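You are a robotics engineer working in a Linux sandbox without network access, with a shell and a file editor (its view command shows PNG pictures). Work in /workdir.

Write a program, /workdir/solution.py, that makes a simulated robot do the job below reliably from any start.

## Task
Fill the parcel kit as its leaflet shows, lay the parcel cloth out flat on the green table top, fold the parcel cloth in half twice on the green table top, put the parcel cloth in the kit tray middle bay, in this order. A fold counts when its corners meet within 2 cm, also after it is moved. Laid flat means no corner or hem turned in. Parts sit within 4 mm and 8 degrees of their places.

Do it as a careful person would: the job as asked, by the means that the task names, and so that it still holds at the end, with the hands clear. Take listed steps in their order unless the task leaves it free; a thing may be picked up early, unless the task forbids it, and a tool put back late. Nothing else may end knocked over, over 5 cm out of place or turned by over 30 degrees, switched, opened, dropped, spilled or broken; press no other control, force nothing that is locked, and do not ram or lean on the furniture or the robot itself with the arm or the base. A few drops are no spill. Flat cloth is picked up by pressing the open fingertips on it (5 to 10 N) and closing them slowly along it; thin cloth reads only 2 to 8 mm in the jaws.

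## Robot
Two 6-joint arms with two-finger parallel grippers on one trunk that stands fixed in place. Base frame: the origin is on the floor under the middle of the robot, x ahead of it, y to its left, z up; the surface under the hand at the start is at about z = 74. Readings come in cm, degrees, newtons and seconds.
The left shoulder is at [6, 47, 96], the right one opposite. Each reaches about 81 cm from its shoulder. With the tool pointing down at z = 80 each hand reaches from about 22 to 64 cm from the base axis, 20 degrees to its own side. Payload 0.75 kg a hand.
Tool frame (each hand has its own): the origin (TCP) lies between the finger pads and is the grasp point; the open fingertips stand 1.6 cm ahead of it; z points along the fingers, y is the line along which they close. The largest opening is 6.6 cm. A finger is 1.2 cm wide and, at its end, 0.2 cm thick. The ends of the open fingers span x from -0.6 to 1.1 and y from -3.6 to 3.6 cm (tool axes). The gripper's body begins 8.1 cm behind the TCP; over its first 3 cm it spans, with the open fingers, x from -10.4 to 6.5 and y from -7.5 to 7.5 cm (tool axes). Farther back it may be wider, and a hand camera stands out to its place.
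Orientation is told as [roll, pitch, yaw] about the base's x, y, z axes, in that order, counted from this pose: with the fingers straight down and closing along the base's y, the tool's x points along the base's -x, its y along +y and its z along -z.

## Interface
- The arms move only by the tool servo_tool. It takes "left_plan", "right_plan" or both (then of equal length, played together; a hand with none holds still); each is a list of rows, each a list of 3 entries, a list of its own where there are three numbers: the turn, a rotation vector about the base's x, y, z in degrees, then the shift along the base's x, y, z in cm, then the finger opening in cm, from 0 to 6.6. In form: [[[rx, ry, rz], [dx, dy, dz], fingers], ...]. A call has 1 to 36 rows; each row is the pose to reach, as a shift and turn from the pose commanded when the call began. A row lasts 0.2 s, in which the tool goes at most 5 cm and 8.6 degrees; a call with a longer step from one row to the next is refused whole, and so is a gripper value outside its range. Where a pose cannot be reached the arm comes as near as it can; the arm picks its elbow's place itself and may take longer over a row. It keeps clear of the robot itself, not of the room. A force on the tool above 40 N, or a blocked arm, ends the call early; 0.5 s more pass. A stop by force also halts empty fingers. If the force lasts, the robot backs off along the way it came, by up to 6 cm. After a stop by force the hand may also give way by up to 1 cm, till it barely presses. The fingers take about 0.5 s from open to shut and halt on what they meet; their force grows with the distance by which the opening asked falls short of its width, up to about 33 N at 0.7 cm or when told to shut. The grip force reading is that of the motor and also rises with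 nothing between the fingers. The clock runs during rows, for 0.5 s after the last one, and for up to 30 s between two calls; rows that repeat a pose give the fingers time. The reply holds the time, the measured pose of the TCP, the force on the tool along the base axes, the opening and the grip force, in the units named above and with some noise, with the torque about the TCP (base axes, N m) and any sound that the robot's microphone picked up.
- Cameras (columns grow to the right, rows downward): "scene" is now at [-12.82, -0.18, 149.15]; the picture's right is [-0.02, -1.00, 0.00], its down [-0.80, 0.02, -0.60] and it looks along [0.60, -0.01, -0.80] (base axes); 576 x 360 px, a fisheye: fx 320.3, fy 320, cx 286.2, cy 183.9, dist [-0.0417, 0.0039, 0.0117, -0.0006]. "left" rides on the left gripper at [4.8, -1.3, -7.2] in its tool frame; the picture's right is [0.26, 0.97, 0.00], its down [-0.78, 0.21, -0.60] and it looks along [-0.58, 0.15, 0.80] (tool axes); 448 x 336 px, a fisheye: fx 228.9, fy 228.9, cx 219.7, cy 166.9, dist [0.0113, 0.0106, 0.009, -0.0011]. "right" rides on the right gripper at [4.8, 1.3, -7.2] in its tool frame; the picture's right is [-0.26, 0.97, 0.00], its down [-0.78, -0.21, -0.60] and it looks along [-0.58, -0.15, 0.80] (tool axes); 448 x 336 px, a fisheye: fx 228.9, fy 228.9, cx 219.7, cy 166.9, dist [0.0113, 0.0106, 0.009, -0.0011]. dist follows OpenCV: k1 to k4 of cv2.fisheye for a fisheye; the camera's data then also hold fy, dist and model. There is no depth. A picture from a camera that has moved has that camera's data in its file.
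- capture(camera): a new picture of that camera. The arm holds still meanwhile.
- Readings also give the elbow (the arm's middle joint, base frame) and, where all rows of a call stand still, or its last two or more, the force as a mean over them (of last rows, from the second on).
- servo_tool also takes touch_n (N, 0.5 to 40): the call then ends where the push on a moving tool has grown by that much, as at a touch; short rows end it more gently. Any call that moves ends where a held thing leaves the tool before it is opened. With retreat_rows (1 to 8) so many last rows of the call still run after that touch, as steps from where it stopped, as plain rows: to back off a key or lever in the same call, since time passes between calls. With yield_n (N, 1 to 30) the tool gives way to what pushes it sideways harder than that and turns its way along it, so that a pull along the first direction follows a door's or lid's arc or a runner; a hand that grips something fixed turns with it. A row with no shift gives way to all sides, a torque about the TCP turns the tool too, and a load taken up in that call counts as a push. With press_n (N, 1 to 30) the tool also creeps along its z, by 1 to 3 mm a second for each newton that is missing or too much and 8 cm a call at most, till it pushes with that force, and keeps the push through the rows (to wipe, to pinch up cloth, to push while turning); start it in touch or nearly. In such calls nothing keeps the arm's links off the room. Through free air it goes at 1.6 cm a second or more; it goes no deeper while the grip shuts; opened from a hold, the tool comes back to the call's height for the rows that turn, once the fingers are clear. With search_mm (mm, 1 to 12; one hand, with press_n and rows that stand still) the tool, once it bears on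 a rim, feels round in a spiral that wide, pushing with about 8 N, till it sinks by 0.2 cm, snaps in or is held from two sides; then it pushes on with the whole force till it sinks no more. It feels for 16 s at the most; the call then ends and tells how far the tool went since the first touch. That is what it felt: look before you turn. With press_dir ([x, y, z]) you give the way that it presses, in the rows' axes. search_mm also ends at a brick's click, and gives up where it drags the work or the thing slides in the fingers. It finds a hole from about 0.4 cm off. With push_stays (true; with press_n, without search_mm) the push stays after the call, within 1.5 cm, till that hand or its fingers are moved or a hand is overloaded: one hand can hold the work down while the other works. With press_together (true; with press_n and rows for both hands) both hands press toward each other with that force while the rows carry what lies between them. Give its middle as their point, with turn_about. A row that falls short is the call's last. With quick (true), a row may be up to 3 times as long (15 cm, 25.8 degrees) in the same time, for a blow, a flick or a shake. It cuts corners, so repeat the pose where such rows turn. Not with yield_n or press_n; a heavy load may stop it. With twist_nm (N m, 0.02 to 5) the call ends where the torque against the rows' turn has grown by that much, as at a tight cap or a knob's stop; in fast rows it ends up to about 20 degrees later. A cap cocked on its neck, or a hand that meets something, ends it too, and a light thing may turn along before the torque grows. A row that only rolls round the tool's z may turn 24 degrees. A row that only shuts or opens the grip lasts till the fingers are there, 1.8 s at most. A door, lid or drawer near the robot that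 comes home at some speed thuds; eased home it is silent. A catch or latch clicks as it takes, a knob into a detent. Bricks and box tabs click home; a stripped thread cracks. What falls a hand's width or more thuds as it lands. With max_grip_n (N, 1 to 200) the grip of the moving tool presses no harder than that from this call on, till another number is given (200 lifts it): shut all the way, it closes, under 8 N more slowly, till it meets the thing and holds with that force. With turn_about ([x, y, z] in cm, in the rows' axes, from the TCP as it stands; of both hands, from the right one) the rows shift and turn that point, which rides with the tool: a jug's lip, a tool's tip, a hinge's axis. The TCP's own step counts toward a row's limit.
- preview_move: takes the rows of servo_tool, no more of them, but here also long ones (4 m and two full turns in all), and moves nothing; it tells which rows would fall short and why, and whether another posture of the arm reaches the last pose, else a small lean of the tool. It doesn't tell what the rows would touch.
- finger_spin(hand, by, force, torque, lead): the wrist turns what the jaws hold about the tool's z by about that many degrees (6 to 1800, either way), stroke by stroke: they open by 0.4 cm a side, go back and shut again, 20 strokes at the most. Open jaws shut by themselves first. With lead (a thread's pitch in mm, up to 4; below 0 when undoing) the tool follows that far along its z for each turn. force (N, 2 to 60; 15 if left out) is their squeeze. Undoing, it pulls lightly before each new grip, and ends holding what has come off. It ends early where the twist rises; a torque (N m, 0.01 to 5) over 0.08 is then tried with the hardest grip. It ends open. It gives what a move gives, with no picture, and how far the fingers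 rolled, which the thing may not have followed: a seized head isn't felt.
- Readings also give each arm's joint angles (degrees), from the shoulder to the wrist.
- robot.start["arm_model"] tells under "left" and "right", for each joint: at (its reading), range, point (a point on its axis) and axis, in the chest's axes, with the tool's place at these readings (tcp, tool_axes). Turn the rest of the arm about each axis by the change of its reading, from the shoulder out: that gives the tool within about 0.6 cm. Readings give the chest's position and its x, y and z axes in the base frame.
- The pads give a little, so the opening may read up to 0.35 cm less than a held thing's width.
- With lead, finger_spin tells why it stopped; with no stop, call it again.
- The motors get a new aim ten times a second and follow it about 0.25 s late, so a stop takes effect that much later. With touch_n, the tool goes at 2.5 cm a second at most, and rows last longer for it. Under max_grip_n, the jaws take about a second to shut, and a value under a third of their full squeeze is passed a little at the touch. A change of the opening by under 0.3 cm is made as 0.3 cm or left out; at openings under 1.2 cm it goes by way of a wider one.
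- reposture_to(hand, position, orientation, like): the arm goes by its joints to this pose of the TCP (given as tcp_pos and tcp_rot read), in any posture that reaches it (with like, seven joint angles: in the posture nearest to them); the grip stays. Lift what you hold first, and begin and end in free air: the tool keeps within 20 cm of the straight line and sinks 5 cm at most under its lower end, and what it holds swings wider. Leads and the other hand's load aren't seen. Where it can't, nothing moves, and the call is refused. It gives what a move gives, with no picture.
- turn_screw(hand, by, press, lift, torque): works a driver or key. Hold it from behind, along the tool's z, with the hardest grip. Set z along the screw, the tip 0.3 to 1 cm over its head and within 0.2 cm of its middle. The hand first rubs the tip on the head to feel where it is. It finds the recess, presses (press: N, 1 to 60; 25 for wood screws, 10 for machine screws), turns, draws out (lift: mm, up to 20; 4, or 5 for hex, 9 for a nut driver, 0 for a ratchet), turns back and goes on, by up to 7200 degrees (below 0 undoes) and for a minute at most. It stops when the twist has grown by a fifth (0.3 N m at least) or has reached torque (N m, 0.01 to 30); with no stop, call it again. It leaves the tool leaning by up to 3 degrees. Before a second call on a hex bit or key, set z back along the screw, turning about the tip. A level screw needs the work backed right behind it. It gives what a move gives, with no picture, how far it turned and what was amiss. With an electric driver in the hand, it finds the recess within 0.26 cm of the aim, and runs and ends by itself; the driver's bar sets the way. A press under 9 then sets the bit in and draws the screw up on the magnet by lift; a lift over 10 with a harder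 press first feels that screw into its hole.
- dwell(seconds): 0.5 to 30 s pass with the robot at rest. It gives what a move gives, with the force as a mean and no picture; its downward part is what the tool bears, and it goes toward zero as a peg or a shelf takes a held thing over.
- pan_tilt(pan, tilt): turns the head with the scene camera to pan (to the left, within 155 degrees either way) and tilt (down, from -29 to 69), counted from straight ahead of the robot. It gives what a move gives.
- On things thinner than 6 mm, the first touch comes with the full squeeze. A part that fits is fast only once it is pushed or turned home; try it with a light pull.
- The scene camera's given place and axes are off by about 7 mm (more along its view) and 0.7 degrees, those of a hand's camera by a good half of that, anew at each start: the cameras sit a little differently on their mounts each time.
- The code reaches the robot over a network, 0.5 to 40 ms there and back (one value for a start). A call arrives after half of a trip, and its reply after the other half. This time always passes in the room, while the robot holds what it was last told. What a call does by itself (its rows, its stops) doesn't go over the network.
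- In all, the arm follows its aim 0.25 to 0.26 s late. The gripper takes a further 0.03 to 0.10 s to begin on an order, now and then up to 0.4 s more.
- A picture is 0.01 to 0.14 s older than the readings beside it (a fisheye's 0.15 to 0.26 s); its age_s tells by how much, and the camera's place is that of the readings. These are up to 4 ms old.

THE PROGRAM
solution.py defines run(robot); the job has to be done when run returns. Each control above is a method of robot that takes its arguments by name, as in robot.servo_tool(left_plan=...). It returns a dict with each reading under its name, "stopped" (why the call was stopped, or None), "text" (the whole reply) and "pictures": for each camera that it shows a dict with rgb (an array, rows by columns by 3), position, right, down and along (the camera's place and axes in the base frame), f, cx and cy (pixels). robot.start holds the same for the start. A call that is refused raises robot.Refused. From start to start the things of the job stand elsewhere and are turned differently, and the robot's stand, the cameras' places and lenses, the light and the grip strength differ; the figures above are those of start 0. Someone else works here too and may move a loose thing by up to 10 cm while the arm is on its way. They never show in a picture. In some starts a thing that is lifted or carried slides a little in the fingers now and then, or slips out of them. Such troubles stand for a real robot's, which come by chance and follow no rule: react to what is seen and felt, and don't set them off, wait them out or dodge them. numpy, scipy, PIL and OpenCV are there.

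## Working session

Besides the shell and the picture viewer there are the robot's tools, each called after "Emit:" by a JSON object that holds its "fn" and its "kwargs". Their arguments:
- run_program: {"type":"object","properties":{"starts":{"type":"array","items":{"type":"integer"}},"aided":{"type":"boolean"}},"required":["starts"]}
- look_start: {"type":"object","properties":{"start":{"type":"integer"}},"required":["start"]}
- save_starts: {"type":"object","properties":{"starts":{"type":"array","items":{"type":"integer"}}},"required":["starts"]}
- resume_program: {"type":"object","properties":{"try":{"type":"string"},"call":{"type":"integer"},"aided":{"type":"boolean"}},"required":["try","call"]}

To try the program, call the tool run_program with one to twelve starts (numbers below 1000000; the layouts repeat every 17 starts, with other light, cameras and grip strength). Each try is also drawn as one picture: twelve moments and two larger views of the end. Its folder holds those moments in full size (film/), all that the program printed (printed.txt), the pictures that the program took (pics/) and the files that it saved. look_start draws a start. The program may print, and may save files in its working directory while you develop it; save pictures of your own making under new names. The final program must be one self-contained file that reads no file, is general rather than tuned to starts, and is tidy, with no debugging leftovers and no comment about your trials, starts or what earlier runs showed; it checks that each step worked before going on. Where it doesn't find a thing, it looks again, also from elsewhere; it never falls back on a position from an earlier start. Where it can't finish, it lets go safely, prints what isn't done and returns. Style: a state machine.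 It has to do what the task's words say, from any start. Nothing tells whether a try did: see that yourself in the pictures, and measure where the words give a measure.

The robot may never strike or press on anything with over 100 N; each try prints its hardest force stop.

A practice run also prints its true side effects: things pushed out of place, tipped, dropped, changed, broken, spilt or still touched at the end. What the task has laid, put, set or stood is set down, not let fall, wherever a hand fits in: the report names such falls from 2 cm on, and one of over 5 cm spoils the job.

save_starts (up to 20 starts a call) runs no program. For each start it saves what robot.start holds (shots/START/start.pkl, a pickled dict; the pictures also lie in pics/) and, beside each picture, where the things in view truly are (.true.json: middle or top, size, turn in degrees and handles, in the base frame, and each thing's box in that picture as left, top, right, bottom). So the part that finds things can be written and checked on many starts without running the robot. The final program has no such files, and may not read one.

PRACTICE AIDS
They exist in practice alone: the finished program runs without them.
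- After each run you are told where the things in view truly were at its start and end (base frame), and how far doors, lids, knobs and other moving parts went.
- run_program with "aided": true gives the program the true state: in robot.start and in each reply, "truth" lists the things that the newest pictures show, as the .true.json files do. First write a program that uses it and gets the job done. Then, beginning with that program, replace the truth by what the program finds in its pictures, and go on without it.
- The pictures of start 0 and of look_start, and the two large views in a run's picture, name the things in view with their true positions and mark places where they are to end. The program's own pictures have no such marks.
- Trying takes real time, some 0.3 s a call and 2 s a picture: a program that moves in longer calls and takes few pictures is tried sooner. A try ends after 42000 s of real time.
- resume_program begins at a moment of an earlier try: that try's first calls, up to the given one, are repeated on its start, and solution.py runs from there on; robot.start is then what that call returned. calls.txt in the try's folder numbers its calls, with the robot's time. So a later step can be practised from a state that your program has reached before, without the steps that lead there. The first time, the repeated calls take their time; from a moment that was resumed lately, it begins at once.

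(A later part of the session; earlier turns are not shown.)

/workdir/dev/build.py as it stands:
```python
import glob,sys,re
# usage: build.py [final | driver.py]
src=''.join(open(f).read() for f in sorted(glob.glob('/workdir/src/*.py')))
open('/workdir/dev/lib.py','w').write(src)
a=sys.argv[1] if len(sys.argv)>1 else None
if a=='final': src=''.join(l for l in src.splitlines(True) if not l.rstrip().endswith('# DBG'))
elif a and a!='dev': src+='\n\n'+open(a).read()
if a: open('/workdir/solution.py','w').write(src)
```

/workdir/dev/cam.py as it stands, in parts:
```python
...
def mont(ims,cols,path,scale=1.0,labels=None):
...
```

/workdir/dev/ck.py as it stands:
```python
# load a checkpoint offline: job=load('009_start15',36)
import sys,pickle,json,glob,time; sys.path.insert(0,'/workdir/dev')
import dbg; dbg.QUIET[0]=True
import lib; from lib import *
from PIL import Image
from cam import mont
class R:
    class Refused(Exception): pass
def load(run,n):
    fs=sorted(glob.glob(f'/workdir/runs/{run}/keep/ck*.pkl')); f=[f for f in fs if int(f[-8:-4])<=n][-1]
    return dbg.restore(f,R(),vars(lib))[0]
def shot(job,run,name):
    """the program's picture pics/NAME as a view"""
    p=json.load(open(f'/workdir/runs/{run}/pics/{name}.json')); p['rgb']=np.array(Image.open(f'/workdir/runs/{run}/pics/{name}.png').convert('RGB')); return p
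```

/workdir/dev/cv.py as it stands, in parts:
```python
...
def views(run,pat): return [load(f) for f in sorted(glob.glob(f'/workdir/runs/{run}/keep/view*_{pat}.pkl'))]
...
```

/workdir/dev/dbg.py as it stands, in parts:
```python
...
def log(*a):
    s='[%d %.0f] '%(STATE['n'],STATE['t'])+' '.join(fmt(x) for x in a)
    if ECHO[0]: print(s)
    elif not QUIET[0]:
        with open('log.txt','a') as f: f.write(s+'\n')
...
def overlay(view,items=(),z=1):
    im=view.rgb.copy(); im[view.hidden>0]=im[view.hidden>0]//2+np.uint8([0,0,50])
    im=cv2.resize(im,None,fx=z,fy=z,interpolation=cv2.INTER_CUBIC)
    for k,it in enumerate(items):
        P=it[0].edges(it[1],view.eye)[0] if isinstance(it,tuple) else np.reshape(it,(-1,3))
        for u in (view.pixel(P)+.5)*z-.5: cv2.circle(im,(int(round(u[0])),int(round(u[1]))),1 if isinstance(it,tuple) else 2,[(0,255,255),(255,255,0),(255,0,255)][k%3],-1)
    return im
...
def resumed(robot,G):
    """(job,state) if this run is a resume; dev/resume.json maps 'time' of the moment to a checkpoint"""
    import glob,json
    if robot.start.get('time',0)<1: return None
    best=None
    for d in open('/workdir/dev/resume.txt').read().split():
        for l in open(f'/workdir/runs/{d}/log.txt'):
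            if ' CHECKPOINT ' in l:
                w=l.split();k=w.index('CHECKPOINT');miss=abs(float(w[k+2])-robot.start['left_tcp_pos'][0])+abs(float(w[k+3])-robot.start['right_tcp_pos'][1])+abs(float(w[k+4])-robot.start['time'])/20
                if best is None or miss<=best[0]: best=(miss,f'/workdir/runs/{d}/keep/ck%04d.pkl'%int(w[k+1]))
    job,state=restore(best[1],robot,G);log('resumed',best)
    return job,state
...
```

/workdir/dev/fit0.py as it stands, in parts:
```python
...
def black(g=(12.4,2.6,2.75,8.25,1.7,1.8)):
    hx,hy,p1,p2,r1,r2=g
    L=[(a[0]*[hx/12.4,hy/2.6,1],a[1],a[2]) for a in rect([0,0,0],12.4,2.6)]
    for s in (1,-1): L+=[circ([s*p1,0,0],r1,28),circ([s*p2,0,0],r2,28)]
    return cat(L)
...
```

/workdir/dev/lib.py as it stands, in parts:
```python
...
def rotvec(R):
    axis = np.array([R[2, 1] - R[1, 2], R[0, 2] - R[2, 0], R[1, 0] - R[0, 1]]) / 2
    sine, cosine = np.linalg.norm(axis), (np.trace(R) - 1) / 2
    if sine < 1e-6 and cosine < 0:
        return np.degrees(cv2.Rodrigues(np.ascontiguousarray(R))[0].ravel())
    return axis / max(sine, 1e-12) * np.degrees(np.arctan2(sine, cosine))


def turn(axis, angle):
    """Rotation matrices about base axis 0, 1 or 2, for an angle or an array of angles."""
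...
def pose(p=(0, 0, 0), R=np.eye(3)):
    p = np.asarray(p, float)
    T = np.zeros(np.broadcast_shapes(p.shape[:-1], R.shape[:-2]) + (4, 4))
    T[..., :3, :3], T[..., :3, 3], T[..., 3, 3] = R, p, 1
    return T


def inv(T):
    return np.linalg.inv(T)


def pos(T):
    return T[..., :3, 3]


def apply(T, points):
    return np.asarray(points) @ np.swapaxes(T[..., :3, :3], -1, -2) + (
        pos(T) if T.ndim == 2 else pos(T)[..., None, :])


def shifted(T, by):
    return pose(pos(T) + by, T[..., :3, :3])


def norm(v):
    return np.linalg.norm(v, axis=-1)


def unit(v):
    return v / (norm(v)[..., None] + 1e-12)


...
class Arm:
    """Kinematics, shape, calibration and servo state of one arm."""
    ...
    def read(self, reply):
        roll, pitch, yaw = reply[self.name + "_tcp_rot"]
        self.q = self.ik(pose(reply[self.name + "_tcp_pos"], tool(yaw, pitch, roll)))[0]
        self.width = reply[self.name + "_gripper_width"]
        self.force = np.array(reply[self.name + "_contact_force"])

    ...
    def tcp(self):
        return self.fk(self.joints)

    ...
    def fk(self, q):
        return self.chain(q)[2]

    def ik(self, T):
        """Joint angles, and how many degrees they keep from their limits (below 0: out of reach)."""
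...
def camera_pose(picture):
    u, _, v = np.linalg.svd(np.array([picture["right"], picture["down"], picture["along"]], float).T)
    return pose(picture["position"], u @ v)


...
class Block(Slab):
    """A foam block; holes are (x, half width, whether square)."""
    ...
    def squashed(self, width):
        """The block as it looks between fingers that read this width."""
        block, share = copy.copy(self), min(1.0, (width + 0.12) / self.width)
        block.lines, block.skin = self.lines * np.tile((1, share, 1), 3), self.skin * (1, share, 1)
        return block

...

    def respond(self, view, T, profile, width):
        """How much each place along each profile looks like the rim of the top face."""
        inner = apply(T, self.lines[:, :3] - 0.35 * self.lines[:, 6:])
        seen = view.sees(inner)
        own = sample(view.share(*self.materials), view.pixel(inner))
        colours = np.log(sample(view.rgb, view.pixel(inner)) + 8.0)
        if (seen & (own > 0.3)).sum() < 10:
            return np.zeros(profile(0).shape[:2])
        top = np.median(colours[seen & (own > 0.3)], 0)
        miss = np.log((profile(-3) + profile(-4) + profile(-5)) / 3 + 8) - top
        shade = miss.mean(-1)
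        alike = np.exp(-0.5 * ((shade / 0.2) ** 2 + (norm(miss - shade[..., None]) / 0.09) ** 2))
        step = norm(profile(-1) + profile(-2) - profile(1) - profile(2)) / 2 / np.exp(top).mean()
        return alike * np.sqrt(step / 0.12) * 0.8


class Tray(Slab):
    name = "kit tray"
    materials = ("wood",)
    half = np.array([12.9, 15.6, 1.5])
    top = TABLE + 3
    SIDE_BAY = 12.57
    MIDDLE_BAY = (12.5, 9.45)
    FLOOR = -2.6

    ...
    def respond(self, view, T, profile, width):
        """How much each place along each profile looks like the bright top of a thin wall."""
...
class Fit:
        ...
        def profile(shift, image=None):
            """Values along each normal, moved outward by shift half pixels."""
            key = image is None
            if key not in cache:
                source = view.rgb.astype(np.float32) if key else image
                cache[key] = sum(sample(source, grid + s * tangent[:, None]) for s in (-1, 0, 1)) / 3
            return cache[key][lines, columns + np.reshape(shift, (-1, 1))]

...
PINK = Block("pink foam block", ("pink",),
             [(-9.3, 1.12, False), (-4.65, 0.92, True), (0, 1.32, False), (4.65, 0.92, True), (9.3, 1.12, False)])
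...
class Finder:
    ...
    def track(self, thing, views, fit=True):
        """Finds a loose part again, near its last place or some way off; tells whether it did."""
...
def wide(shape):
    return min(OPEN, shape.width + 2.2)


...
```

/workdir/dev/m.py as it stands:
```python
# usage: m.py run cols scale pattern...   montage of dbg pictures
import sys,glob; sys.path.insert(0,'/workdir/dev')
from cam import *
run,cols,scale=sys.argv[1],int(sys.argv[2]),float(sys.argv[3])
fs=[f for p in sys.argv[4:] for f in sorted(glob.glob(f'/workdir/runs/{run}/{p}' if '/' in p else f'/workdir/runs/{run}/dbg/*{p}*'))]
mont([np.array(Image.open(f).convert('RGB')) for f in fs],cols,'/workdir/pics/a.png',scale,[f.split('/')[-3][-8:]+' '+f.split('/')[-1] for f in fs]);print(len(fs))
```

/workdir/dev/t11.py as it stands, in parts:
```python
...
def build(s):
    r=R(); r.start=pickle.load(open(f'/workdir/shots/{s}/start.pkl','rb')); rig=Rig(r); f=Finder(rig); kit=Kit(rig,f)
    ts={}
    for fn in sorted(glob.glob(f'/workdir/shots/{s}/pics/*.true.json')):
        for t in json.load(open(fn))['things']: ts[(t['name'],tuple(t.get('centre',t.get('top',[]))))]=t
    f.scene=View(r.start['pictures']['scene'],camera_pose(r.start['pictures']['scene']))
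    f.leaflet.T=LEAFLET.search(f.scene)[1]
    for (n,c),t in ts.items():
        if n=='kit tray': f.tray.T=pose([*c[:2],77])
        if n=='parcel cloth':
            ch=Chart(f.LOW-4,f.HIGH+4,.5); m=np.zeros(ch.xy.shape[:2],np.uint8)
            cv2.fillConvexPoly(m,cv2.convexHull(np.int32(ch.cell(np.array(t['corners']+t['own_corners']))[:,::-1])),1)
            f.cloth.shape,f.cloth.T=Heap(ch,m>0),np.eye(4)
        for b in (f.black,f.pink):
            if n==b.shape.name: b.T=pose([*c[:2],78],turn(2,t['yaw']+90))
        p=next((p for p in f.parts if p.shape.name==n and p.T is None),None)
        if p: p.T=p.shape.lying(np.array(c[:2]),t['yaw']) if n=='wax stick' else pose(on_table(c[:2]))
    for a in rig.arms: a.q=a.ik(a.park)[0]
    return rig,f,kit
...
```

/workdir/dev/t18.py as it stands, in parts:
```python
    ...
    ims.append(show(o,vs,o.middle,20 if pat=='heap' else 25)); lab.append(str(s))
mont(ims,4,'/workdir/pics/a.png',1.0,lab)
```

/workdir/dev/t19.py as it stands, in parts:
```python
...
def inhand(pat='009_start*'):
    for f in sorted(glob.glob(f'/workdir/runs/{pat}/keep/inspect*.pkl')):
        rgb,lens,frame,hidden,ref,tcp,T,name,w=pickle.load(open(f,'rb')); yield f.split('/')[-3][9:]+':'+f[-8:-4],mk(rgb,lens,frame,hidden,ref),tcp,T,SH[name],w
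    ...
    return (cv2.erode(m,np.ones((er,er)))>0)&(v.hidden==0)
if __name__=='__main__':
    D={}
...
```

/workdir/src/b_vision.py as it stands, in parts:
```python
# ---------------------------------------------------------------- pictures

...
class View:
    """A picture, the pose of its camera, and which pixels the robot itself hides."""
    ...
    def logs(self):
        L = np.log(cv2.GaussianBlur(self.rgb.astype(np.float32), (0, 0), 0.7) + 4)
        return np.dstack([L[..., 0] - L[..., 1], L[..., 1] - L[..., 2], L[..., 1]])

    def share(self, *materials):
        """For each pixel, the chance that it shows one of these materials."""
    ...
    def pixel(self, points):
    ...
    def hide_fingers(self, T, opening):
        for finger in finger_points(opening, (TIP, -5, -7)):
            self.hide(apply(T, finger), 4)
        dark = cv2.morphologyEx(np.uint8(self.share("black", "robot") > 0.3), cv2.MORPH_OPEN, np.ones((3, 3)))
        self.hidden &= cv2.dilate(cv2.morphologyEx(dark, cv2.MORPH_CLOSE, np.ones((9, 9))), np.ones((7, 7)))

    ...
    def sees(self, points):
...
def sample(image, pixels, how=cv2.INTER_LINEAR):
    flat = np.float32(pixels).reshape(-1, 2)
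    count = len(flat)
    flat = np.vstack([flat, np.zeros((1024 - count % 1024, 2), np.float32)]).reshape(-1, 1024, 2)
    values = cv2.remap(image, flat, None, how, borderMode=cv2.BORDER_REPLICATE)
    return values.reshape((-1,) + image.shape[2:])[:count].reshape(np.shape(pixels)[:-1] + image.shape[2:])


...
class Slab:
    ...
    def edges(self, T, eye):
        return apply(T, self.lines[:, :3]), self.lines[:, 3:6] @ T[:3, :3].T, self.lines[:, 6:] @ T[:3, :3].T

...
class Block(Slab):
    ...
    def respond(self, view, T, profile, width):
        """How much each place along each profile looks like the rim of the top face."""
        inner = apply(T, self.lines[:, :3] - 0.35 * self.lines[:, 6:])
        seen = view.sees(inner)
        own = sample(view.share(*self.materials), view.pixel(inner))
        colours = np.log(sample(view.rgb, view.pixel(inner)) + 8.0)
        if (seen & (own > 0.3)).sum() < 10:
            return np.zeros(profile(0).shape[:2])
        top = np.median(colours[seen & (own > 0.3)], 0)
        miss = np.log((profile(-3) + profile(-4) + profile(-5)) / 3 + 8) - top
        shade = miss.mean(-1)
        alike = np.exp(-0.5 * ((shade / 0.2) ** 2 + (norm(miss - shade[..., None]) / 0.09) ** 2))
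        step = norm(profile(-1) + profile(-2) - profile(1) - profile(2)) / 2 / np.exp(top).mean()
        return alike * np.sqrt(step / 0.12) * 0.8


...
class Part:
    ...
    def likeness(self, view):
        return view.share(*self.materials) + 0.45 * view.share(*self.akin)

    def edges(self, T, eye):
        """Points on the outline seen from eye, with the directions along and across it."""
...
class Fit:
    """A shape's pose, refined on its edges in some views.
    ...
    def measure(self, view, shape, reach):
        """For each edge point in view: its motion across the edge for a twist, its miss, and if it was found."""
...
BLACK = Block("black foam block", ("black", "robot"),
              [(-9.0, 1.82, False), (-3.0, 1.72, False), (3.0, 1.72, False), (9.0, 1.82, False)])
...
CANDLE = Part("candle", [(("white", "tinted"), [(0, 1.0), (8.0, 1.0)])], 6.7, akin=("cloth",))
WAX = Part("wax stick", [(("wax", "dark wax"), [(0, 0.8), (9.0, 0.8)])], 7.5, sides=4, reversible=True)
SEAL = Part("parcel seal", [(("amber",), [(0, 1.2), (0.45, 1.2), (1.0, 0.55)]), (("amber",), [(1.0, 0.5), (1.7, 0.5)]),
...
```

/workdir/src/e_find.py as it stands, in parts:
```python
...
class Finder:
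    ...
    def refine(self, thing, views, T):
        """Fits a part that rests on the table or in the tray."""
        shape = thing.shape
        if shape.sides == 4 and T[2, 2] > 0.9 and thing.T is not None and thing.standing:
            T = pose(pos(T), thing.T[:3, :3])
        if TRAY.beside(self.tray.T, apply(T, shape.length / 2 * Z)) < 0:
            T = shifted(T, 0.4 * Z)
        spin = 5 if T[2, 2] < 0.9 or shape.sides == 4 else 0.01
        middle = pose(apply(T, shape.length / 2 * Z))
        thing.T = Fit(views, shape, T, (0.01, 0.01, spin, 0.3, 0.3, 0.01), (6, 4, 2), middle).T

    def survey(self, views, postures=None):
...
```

```bash
cd /workdir && cat > dev/t21.py <<'E'
# pre-grasp looks of a run, offline
import sys,re; sys.path.insert(0,'/workdir/dev')
from ck import *
def looks(run):
    d=f'/workdir/runs/{run}'; caps=[int(l.split()[0]) for l in open(d+'/calls.txt') if ' capture' in l]
    pics=[f.split('/')[-1][:-4] for f in sorted(glob.glob(d+'/pics/*.png')) if '/000_' not in f]; last=None
    for l in open(d+'/log.txt'):
        m=re.match(r'\[(\d+) \d+\] spot (.*?) P\(.*mine-true \[(.*?)\] true \[(.*?)\]',l)
        if not m or 'block' in m[2]: continue
        n=int(m[1]); job=load(run,n-1)
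        if dbg.STATE['n']==last: continue
        last=dbg.STATE['n']; name=pics[caps.index(n)]; p=shot(job,run,name); a=getattr(job.rig,name[4:]); k=job.rig.arms.index(a); m0=job.rig.calibration.mounts[k]
        st=pickle.load(open(f'/workdir/shots/{int(run.split("start")[1])}/start.pkl','rb')); a0=Arm(a.name,st)
        off=pos(camera_pose(st['pictures'][a.name]))-pos(a0.fk(a0.q)@m0)
        a.q=a.ik(shifted(camera_pose(p),-off)@inv(m0))[0]
        true=np.array(eval(m[4])); th=min((t for t in job.finder.parts if t.shape.name==m[2] and t.T is not None),key=lambda t:norm(t.middle-true))
        v=View(p,a.tcp@a.mount,job.rig.reference); v.arm=a; v.hide_fingers(a.tcp,wide(th.shape))
        yield f'{run[9:]}:{n}',job,th,v,true,np.array(m[3].split(),float)
if __name__=='__main__':
  for run in sys.argv[1:]:
    for tag,job,th,v,true,old in looks(run):
        prior=th.middle-true; ok=job.finder.track(th,[v]); new=th.middle-true
        if norm((new-old)[:2])>.3 or norm((new-prior)[:2])>.6: print(tag,th.shape.name,th.standing,ok,'prior',prior[:2].round(1),'old',old[:2].round(1),'new',new[:2].round(1))
E
python3 dev/t21.py 009_start0 009_start2 > /tmp/o1 & python3 dev/t21.py 009_start5 009_start15 009_start1 > /tmp/o2; wait; cat /tmp/o1 /tmp/o2
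```

```text
0:164 thread reel True True prior [-0.6  0.4] old [-1.8  0.3] new [-0.6  0.4]
0:300 wax stick True True prior [-0.6  0.4] old [0.7 0.2] new [0.5 0.2]
0:332 wax stick True True prior [-0.4  0.1] old [-0.1  0.2] new [0.3 0.5]
2:188 thread reel True True prior [0.7 0.2] old [ 0.9 -1. ] new [0.7 0.4]
2:322 wax stick True True prior [0.3 0.2] old [1.3 0.6] new [1.1 0.5]
5:102 thread reel True True prior [ 0.2 -0.1] old [-0.3 -1.3] new [ 0.2 -0.1]
5:236 wax stick True True prior [ 0.3 -0.1] old [0.1 0.2] new [ 0.4 -0.1]
5:253 wax stick False True prior [ 0.  -0.2] old [-0.6 -0.1] new [0.1 0. ]
5:266 wax stick True True prior [-0.4  1. ] old [0.2 0.1] new [0.  0.6]
15:188 gum bottle True True prior [-0.3  0. ] old [-0.2  0. ] new [-0.1  0.3]
15:259 parcel seal True True prior [-0.6 -0.1] old [ 0. -0.] new [ 0. -0.]
1:98 thread reel True True prior [0.7 0.3] old [ 1.5 -0.5] new [0.7 0.5]
```

```bash
cd /workdir && cat > /tmp/a.py <<'E'
import sys; sys.path.insert(0,'/workdir/dev')
from t21 import *
ims=[];L=[]
for run,ns in (('009_start0',(300,332)),('009_start2',(322,))):
    for tag,job,th,v,true,old in looks(run):
        if int(tag.split(':')[1]) in ns:
            T0=th.T; job.finder.track(th,[v]); u=(v.pixel(th.middle)*4).astype(int)
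            cut=lambda im:np.pad(im,((140,140),(140,140),(0,0)))[u[1]:u[1]+280,u[0]:u[0]+280]
            ims.append(cut(dbg.overlay(v,[(WAX,T0),(WAX,th.T)],4))); ims.append(cut(cv2.resize(np.uint8(255*np.dstack([WAX.likeness(v),v.share('table'),v.share('handle')])),None,fx=4,fy=4)))
            c=v.logs()-v.reference; print(tag,[c[tuple(v.pixel(apply(T0,z*Z+.8*unit((v.eye-th.middle)*(1,1,0))@T0[:3,:3]*(z<9))).astype(int)[::-1])].round(2) for z in (2,5,7.5,9)])
mont(ims,6,'/workdir/pics/a.png',.75)
E
python3 /tmp/a.py
```

```text
0:300 [array([ 0.49,  0.02, -0.7 ], dtype=float32), array([ 0.66,  0.02, -0.59], dtype=float32), array([ 0.71,  0.04, -0.62], dtype=float32), array([ 1.48, -0.03, -1.  ], dtype=float32)]
0:332 [array([ 0.74,  0.03, -0.87], dtype=float32), array([ 0.91,  0.03, -0.84], dtype=float32), array([ 1.01,  0.07, -0.92], dtype=float32), array([ 1.51, -0.05, -1.04], dtype=float32)]
2:322 [array([ 0.49,  0.07, -0.83], dtype=float32), array([ 0.89,  0.02, -0.88], dtype=float32), array([ 1.03,  0.05, -0.93], dtype=float32), array([ 1.45, -0.04, -0.9 ], dtype=float32)]
```

View /workdir/pics/a.png

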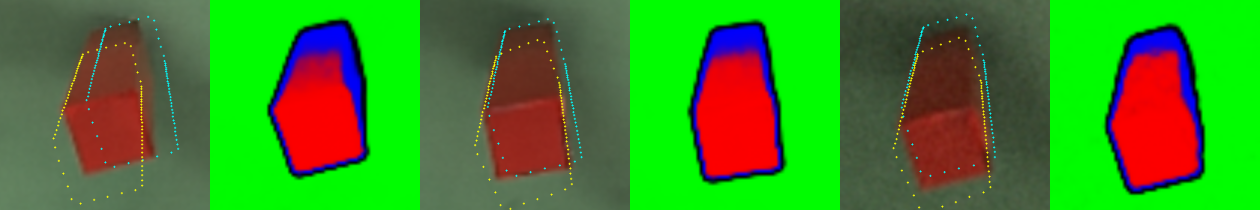

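```bash
cd /workdir && python3 - <<'E'
p='src/b_vision.py'; s=open(p).read()
s=s.replace('''7.5, sides=4, reversible=True)''','''7.5, sides=4, reversible=True,
           akin=("handle",))''')
open(p,'w').write(s)
p='src/e_find.py'; s=open(p).read()
s=s.replace('''        middle = pose(apply(T, shape.length / 2 * Z))
        thing.T = Fit(views, shape, T, (0.01, 0.01, spin, 0.3, 0.3, 0.01), (6, 4, 2), middle).T
''','''        middle = apply(T, shape.length / 2 * Z)
        depth = unit((middle - views[-1].eye) * (1, 1, 0))
        fits = [Fit(views, shape, shifted(T, by * depth), (0.01, 0.01, spin, 0.3, 0.3, 0.01), (6, 4, 2), pose(middle))
                for by in ((0, -0.7, 0.7) if len(views) == 1 else (0,))]
        thing.T = max(fits, key=lambda fit: fit.count + 3 * (fit is fits[0])).T
''')
open(p,'w').write(s)
E
python3 dev/build.py; python3 dev/t21.py 009_start0 009_start2 > /tmp/o1 & python3 dev/t21.py 009_start5 009_start15 009_start1 > /tmp/o2; wait; cat /tmp/o1 /tmp/o2; python3 dev/t20.py | tail -2
```

```text
0:164 thread reel True True prior [-0.6  0.4] old [-1.8  0.3] new [-0.6  0.4]
0:300 wax stick True True prior [-0.6  0.4] old [0.7 0.2] new [-0.2  0. ]
0:317 wax stick False True prior [-0.4  0.3] old [-0.8  0.2] new [-0.4  0.7]
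2:188 thread reel True True prior [0.7 0.2] old [ 0.9 -1. ] new [0.7 0.4]
2:322 wax stick True True prior [0.3 0.2] old [1.3 0.6] new [0.6 0.3]
5:102 thread reel True True prior [ 0.2 -0.1] old [-0.3 -1.3] new [ 0.2 -0.1]
5:236 wax stick True True prior [ 0.3 -0.1] old [0.1 0.2] new [ 0.4 -0.1]
5:253 wax stick False True prior [ 0.  -0.2] old [-0.6 -0.1] new [0.1 0.1]
5:266 wax stick True True prior [-0.4  1. ] old [0.2 0.1] new [ 0.2 -0.1]
15:259 parcel seal True True prior [-0.6 -0.1] old [ 0. -0.] new [ 0. -0.]
1:98 thread reel True True prior [0.7 0.3] old [ 1.5 -0.5] new [0.7 0.5]
wax stick firm q [0.36 0.57] sl q [0.53 0.69]
    0:0305 0.03 0.41 [ 0.6 -0.   1.3] r 0.27 0.49; 0:0307 0.56 0.80 [2.8 0.4 0.2] r 0.08 0.49; 0:0324 0.48 0.70 [-0.2 -0.1 -0.7] r 0.51 0.50; 2:0327 0.12 0.67 [0.6 0.  0.1] r 0.27 0.58; 5:0257 0.42 0.59 [-0.1  0.   0.6] r 0.43 0.42; 5:0260 0.37 0.72 [ 0.9  0.3 -1.1] r 0.60 0.61
```

```bash
cd /workdir && sed -i 's/LEAFLET.search(f.scene)/LEAFLET.search([f.scene])/' dev/t11.py && (python3 dev/t11.py "range(9)" > /tmp/o1 & python3 dev/t11.py "range(9,17)" > /tmp/o2; wait; cat /tmp/o1 /tmp/o2 | sed 's/front 22.0 \[\]//' | cut -c1-215); head -8 runs/009_start4/log.txt | cut -c1-120; python3 dev/m.py 009_start4 1 0.6 0004_scene
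```

```text
0  blac:L7/25 pink:L7/25 thre:L5/15> thre:0/0 thre:L5/15> thre:0/0 gum:0/0 gum:0/0 cand:0/0 cand:L6/15> cand:0/0 wax:L1/35> wax:0/0 wax:L2/23> wax:0/0 parc:L4/0> parc:0/0 | 2.7s
1  blac:L7/35 pink:L7/25 thre:1/15 thre:L5/15> thre:0/0 gum:0/0 gum:L10/45> gum:0/0 cand:0/0 cand:L5/15> cand:0/0 wax:R1/20> wax:0/0 wax:L1/35> wax:0/0 parc:0/0 | 2.3s
2  blac:L7/25 pink:L7/25 thre:2/30 thre:L5/0> thre:0/0 gum:0/0 gum:0/0 cand:0/15 cand:L4/0> cand:0/0 wax:L4/23> wax:0/0 wax:L1/35> wax:0/0 parc:0/0 | 1.1s
3  blac:L7/35 pink:L7/35 thre:1/15 thre:L6/15> thre:0/0 gum:0/0 gum:0/0 cand:0/0 cand:0/0 wax:L6/42> wax:0/0 wax:L1/20> wax:0/0 parc:0/0 | 1.7s
4  blac:L7/25 pink:L7/35 thre:0/0 thre:1/15 gum:0/0 gum:0/0 cand:0/0 cand:0/0 wax:R1/20> wax:0/0 wax:R1/35> wax:0/0 parc:0/0 | 2.3s
5  blac:L7/25 pink:L7/35 thre:0/0 thre:L4/0> thre:0/0 gum:0/0 gum:1/15 cand:0/0 cand:0/0 wax:R1/35> wax:0/0 wax:R6/31> wax:0/0 parc:0/0 | 0.9s
6  blac:L7/12 pink:L7/25 thre:1/15 thre:L5/0> thre:0/0 gum:0/0 gum:0/0 cand:0/0 cand:1/15 wax:R4/23> wax:0/0 wax:L1/35> wax:0/0 parc:0/0 | 2.9s
7  blac:L7/25 pink:L7/35 thre:L5/0> thre:0/0 thre:L7/30> thre:0/0 gum:0/0 gum:1/15 cand:0/15 cand:L5/0> cand:0/0 wax:L1/20> wax:0/0 wax:L1/20> wax:0/0 parc:0/0 | 0.7s
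8  blac:L7/35 pink:L7/35 thre:0/0 thre:1/15 gum:0/0 gum:0/0 cand:0/0 cand:2/30 wax:R1/20> wax:0/0 wax:R1/35> wax:0/0 parc:0/0 | 2.3s
9  blac:L7/25 pink:L7/25 thre:2/30 thre:L6/30> thre:0/0 gum:0/0 gum:1/0 cand:0/0 cand:1/15 wax:L2/23> wax:0/0 wax:L1/35> wax:0/0 parc:0/0 | 2.5s
10  blac:L7/25 pink:L7/35 thre:2/30 thre:2/30 gum:0/0 gum:0/0 cand:0/0 cand:L5/0> cand:0/0 wax:R7/31> wax:0/0 wax:R2/37> wax:0/0 parc:0/0 | 2.1s
11  blac:L7/25 pink:L7/35 thre:1/15 thre:L6/15> thre:0/0 gum:0/0 gum:L5/0> gum:1/0 cand:0/0 cand:1/15 wax:L1/35> wax:0/0 wax:L4/23> wax:0/0 parc:0/0 | 1.9s
12  blac:L7/25 pink:L7/35 thre:1/15 thre:L5/0> thre:0/0 gum:0/0 gum:2/30 cand:0/0 cand:2/30 wax:R1/35> wax:0/0 wax:R1/35> wax:0/0 parc:0/0 | 1.8s
13  blac:L7/35 pink:L7/35 thre:1/0 thre:1/15 gum:1/15 gum:0/0 cand:0/0 cand:1/15 wax:R5/42> wax:0/0 wax:L1/35> wax:0/0 parc:0/0 | 2.9s
14  blac:L7/25 pink:L7/25 thre:1/0 thre:L6/15> thre:0/0 gum:1/15 gum:0/0 cand:0/0 cand:1/15 wax:R1/20> wax:0/0 wax:R1/20> wax:0/0 parc:0/0 | 2.3s
15  blac:L9/25 pink:L7/35 thre:1/15 thre:L4/0> thre:0/0 gum:1/0 gum:3/0 cand:0/0 cand:0/0 wax:R1/20> wax:0/0 wax:L8/31> wax:0/0 parc:0/0 | 0.7s
16  blac:L7/35 pink:L7/35 thre:0/0 thre:L5/0> thre:0/0 gum:0/0 gum:0/0 cand:0/0 cand:1/15 wax:L2/45> wax:0/0 wax:R1/35> wax:0/0 parc:L4/0> parc:0/0 | 1.8s
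[0 0] STATE wake CHECKPOINT 0 28.85 -31.18 0.00
[3 9] STATE calibrate CHECKPOINT 3 23.99 -57.97 9.00
[4 9] slab kit tray 127 0.36 P(39.36 -53.19 79.01|x 0.8|z 0.005 0.019 1.000)
[4 9] slab black foam block 188 0.78 P(33.64 28.73 78.51|x 61.8|z -0.005 0.010 1.000)Traceback (most recent call last):
  File "/workdir/dev/m.py", line 6, in <module>
    mont([np.array(Image.open(f).convert('RGB')) for f in fs],cols,'/workdir/pics/a.png',scale,[f.split('/')[-3][-8:]+' '+f.split('/')[-1] for f in fs]);print(len(fs))
    ~~~~^^^^^^^^^^^^^^^^^^^^^^^^^^^^^^^^^^^^^^^^^^^^^^^^^^^^^^^^^^^^^^^^^^^^^^^^^^^^^^^^^^^^^^^^^^^^^^^^^^^^^^^^^^^^^^^^^^^^^^^^^^^^^^^^^^^^^^^^^^^^^^^^
  File "/workdir/dev/cam.py", line 19, in mont
    h=max(i.shape[0] for i in ims);w=max(i.shape[1] for i in ims)
ValueError: max() iterable argument is empty
```

```bash
cd /workdir && tail -8 runs/009_start4/printed.txt | cut -c1-200; ls runs/009_start4 runs/009_start4/pics | tr '\n' ' '; cat > /tmp/a.py <<'E'
import sys,re; sys.path.insert(0,'/workdir/dev')
from ck import *
def view_at(run,n,width=6.6):
    d=f'/workdir/runs/{run}'; caps=[int(l.split()[0]) for l in open(d+'/calls.txt') if ' capture' in l]
    pics=[f.split('/')[-1][:-4] for f in sorted(glob.glob(d+'/pics/*.png')) if '/000_' not in f]
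    job=load(run,n-1); name=pics[caps.index(n)]; p=shot(job,run,name)
    if 'scene' in name: return job,View(p,job.rig.calibration.scene if job.rig.calibration else camera_pose(p),job.rig.reference)
    a=getattr(job.rig,name[4:]); m0=job.rig.calibration.mounts[job.rig.arms.index(a)]
    st=pickle.load(open(f'/workdir/shots/{int(run.split("start")[1])}/start.pkl','rb')); a0=Arm(a.name,st)
    off=pos(camera_pose(st['pictures'][a.name]))-pos(a0.fk(a0.q)@m0)
    a.q=a.ik(shifted(camera_pose(p),-off)@inv(m0))[0]
    v=View(p,a.tcp@a.mount,job.rig.reference); v.arm=a; v.hide_fingers(a.tcp,width); return job,v
E
tail -n +3 /tmp/a.py >> dev/ck.py; cat > /tmp/a.py <<'E'
import sys; sys.path.insert(0,'/workdir/dev')
from ck import *
job,v=view_at('009_start6',37); T=job.finder.black.T
f=Fit([v],BLACK,T,(0.3,0.3,2,.5,.5,.1),(5,3,2,2)); print(f.count,f.quality)
inner=apply(f.T,BLACK.lines[:,:3]-.35*BLACK.lines[:,6:]); seen=v.sees(inner); c=np.log(sample(v.rgb,v.pixel(inner))+8.)[seen]
print(np.median(c,0),c.std(0),(c-c.mean(1,keepdims=True)).std(0),sample(v.share('black','robot'),v.pixel(inner))[seen].mean(), v.reference)
rows,miss,strong=f.measure(v,BLACK,2); print(strong.mean(),np.percentile(np.abs(miss[strong]),[50,75,90])); print(miss[strong].round(1))
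E
python3 /tmp/a.py
```

```text
           ~~~~~~~~~~~~~^^^
    _assert_stacked_square(a)
    ~~~~~~~~~~~~~~~~~~~~~~^^^
    raise LinAlgError('%d-dimensional array given. Array must be '
            'at least two-dimensional' % a.ndim)
numpy.linalg.LinAlgError: 0-dimensional array given. Array must be at least two-dimensional
runs/009_start4: calls.txt film film.png keep log.txt pics printed.txt solution.py  runs/009_start4/pics: 000_left.json 000_left.png 000_right.json 000_right.png 000_scene.json 000_scene.png 005_scene.json 005_scene.png 43 0.28104575163398693
[4.42 4.39 4.3 ] [0.15 0.15 0.17] [0.01 0.01 0.01] 0.98624724 [-0.33  0.31  5.04]
0.27972027972027974 [0.19 0.44 0.5 ]
[-0.2 -0.2 -0.2  0.1 -0.1 -0.2  0.1  0.   0.1  0.4  0.4  0.5 -0.   0.6  0.4  0.5  0.  -0.1  0.2  0.5  0.1 -0.1  0.1  0.1 -0.1  0.4  0.5  0.2  0.4  0.5 -0.7  0.  -0.1  0.  -0.2  0.5  0.4 -0.4 -0.5 -0.2]
```

```bash
cd /workdir && cat >> /tmp/a.py <<'E'
P,al,out=BLACK.edges(f.T,v.eye); seen=v.sees(P); idx=np.flatnonzero(seen)
print(''.join('#' if s else '.' for s in strong)); print(len(idx), np.abs(BLACK.lines[idx,1]).round(1)[::6])
for k in idx[[3,10,20,35,45,60]]:
    u=v.pixel(P[k]+np.arange(-6,7,1.5)[:,None]*.05*out[k]); print(P[k].round(1),u[4].round(),norm(u[0]-u[-1]).round(1),sample(v.rgb,u)[:,1],sample(v.rgb,u)[:,0])
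E
python3 /tmp/a.py | tail -9
```

```text
[-0.2 -0.2 -0.2  0.1 -0.1 -0.2  0.1  0.   0.1  0.4  0.4  0.5 -0.   0.6  0.4  0.5  0.  -0.1  0.2  0.5  0.1 -0.1  0.1  0.1 -0.1  0.4  0.5  0.2  0.4  0.5 -0.7  0.  -0.1  0.  -0.2  0.5  0.4 -0.4 -0.5 -0.2]
####...##.###..#####..##.........................................................###.........##.#####.###.#..#######........#........##........
143 [2.6 2.6 2.6 2.6 2.6 2.6 2.6 2.6 2.6 2.6 2.6 2.6 0.2 0.2 1.7 0.2 1.7 0.4 1.6 0.6 1.6 1.2 1.2 1.6]
[32.  31.7 78. ] [279.  23.] 8.7 [ 78  77  75  77  87  98 105 107 107] [80 79 76 74 75 78 79 79 80]
[35.2 31.7 78. ] [266.  66.] 8.6 [ 77  76  76  80  92 105 112 117 118] [78 77 78 78 82 86 89 89 89]
[39.7 31.7 78. ] [247. 127.] 8.2 [ 72  73  75  75  81  91 103 108 110] [73 75 76 73 74 77 82 83 81]
[46.5 31.6 78. ] [222. 205.] 7.1 [ 53  51  51  56  71  92 110 123 126] [52 52 50 50 58 71 83 90 90]
[36.5 26.5 78. ] [186.  65.] 9.0 [79 78 76 81 84 88 87 83 84] [81 79 75 76 74 75 69 64 66]
[43.3 26.4 78. ] [166. 157.] 8.0 [62 61 60 54 48 49 50 48 49] [64 62 57 50 42 39 39 35 36]
```

```bash
cd /workdir && cat > /tmp/a.py <<'E'
import sys; sys.path.insert(0,'/workdir/dev')
from t19 import *
import lib
src=open('/workdir/dev/lib.py').read(); import textwrap
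a=src.index('    def respond(self, view, T, profile, width):\n        """How much each place along each profile looks like the rim of the top'); b=src.index('class Tray(')
base=textwrap.dedent(src[a:b])
job,v=view_at('009_start6',37); data=[(t,vw,tcp,T,s,w) for t,vw,tcp,T,s,w in inhand() if isinstance(s,Block)]
ref=None
for name,code in (('base',base),('shade.3',base.replace('shade / 0.2)','shade / 0.3)')),('wide',base.replace('profile(-1) + profile(-2) - profile(1) - profile(2)) / 2','profile(-1) + profile(-3) - profile(1) - profile(3)) / 2')),
   ('both',base.replace('shade / 0.2)','shade / 0.27)').replace('profile(-1) + profile(-2) - profile(1) - profile(2)) / 2','profile(-1) + profile(-3) - profile(1) - profile(3)) / 2')),
   ('both+',base.replace('shade / 0.2)','shade / 0.27)').replace('step / 0.12','step / 0.09').replace('profile(-1) + profile(-2) - profile(1) - profile(2)) / 2','profile(-1) + profile(-3) - profile(1) - profile(3)) / 2'))):
    G=dict(vars(lib)); exec(code,G); Block.respond=G['respond']
    T=job.finder.black.T; q=[Fit([v],BLACK,TT,(0.3,0.3,2,.5,.5,.1),(5,3,2,2)).quality for TT in (T,shifted(T,6*X),shifted(T,1.5*Y))]
    fits=[(s,Fit([vw],s.squashed(w),T,(1,1,1,.2,.1,.1),(5,3,2),tcp,1.0)) for t,vw,tcp,T,s,w in data]
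    P=np.array([pos(f.T) for _,f in fits]); ref=P if ref is None else ref
    print(name,np.round(q,2),[np.percentile([f.quality for s,f in fits if s is B],[15,50]).round(2) for B in (BLACK,PINK)],np.percentile(norm(P-ref),[50,90]).round(2))
E
python3 /tmp/a.py
```

```text
base [0.28 0.21 0.04] [array([0.29, 0.34]), array([0.22, 0.32])] [0. 0.]
shade.3 [0.31 0.17 0.04] [array([0.33, 0.4 ]), array([0.25, 0.41])] [0.03 0.08]
wide [0.27 0.2  0.04] [array([0.29, 0.35]), array([0.21, 0.33])] [0.03 0.1 ]
both [0.28 0.2  0.05] [array([0.27, 0.38]), array([0.24, 0.39])] [0.03 0.11]
both+ [0.42 0.22 0.05] [array([0.27, 0.41]), array([0.28, 0.43])] [0.03 0.11]
```

```bash
cd /workdir && python3 - <<'E'
p='src/b_vision.py'; s=open(p).read()
s=s.replace('shade / 0.2)','shade / 0.27)').replace('step / 0.12','step / 0.09').replace('profile(-1) + profile(-2) - profile(1) - profile(2)) / 2 / np','profile(-1) + profile(-3) - profile(1) - profile(3)) / 2 / np')
open(p,'w').write(s)
E
python3 dev/build.py; cat > /tmp/a.py <<'E'
import sys; sys.path.insert(0,'/workdir/dev')
from t19 import *
ims=[];L=[]
for t,vw,tcp,T,s,w in inhand():
    if t in ('6:0067','2:0061','3:0054','0:0089'):
        sh=s.squashed(w); starts = [tcp @ pose((x, 0, z), turn(1, tilt)) @ inv(tcp)@T for x, z, tilt in ((0, 0, 0), (0, 0.6, 0), (0, 0, 6), (0, 0, -6), (0.7, 0, 0), (-0.7, 0, 0))]
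        f0=Fit([vw],sh,T,(1,1,1,.2,.1,.1),(5,3,2),tcp,1.0); f=max((Fit([vw],sh,st,(2,4,1.5,.5,.15,.4),(8,5,3,2),tcp) for st in starts),key=lambda f:f.count)
        vw.hidden[:]=0; ims.append(dbg.overlay(vw,[(sh,f.T)],2)[:,170:620]); L.append('%s %.2f %.2f %s'%(t,f0.quality,f.quality,(rotvec(f.T[:3,:3]@T[:3,:3].T)@tcp[:3,:3]).round(1)))
mont(ims,4,'/workdir/pics/a.png',.66,L); print(L)
E
python3 /tmp/a.py
```

```text
['0:0089 0.48 0.54 [0.3 0.7 0.4]', '2:0061 0.33 0.49 [ 0.7 -5.6  0.7]', '3:0054 0.50 0.52 [-0.5 -0.2  0.4]', '6:0067 0.26 0.46 [ 0.4 -5.2 -0.2]']
```

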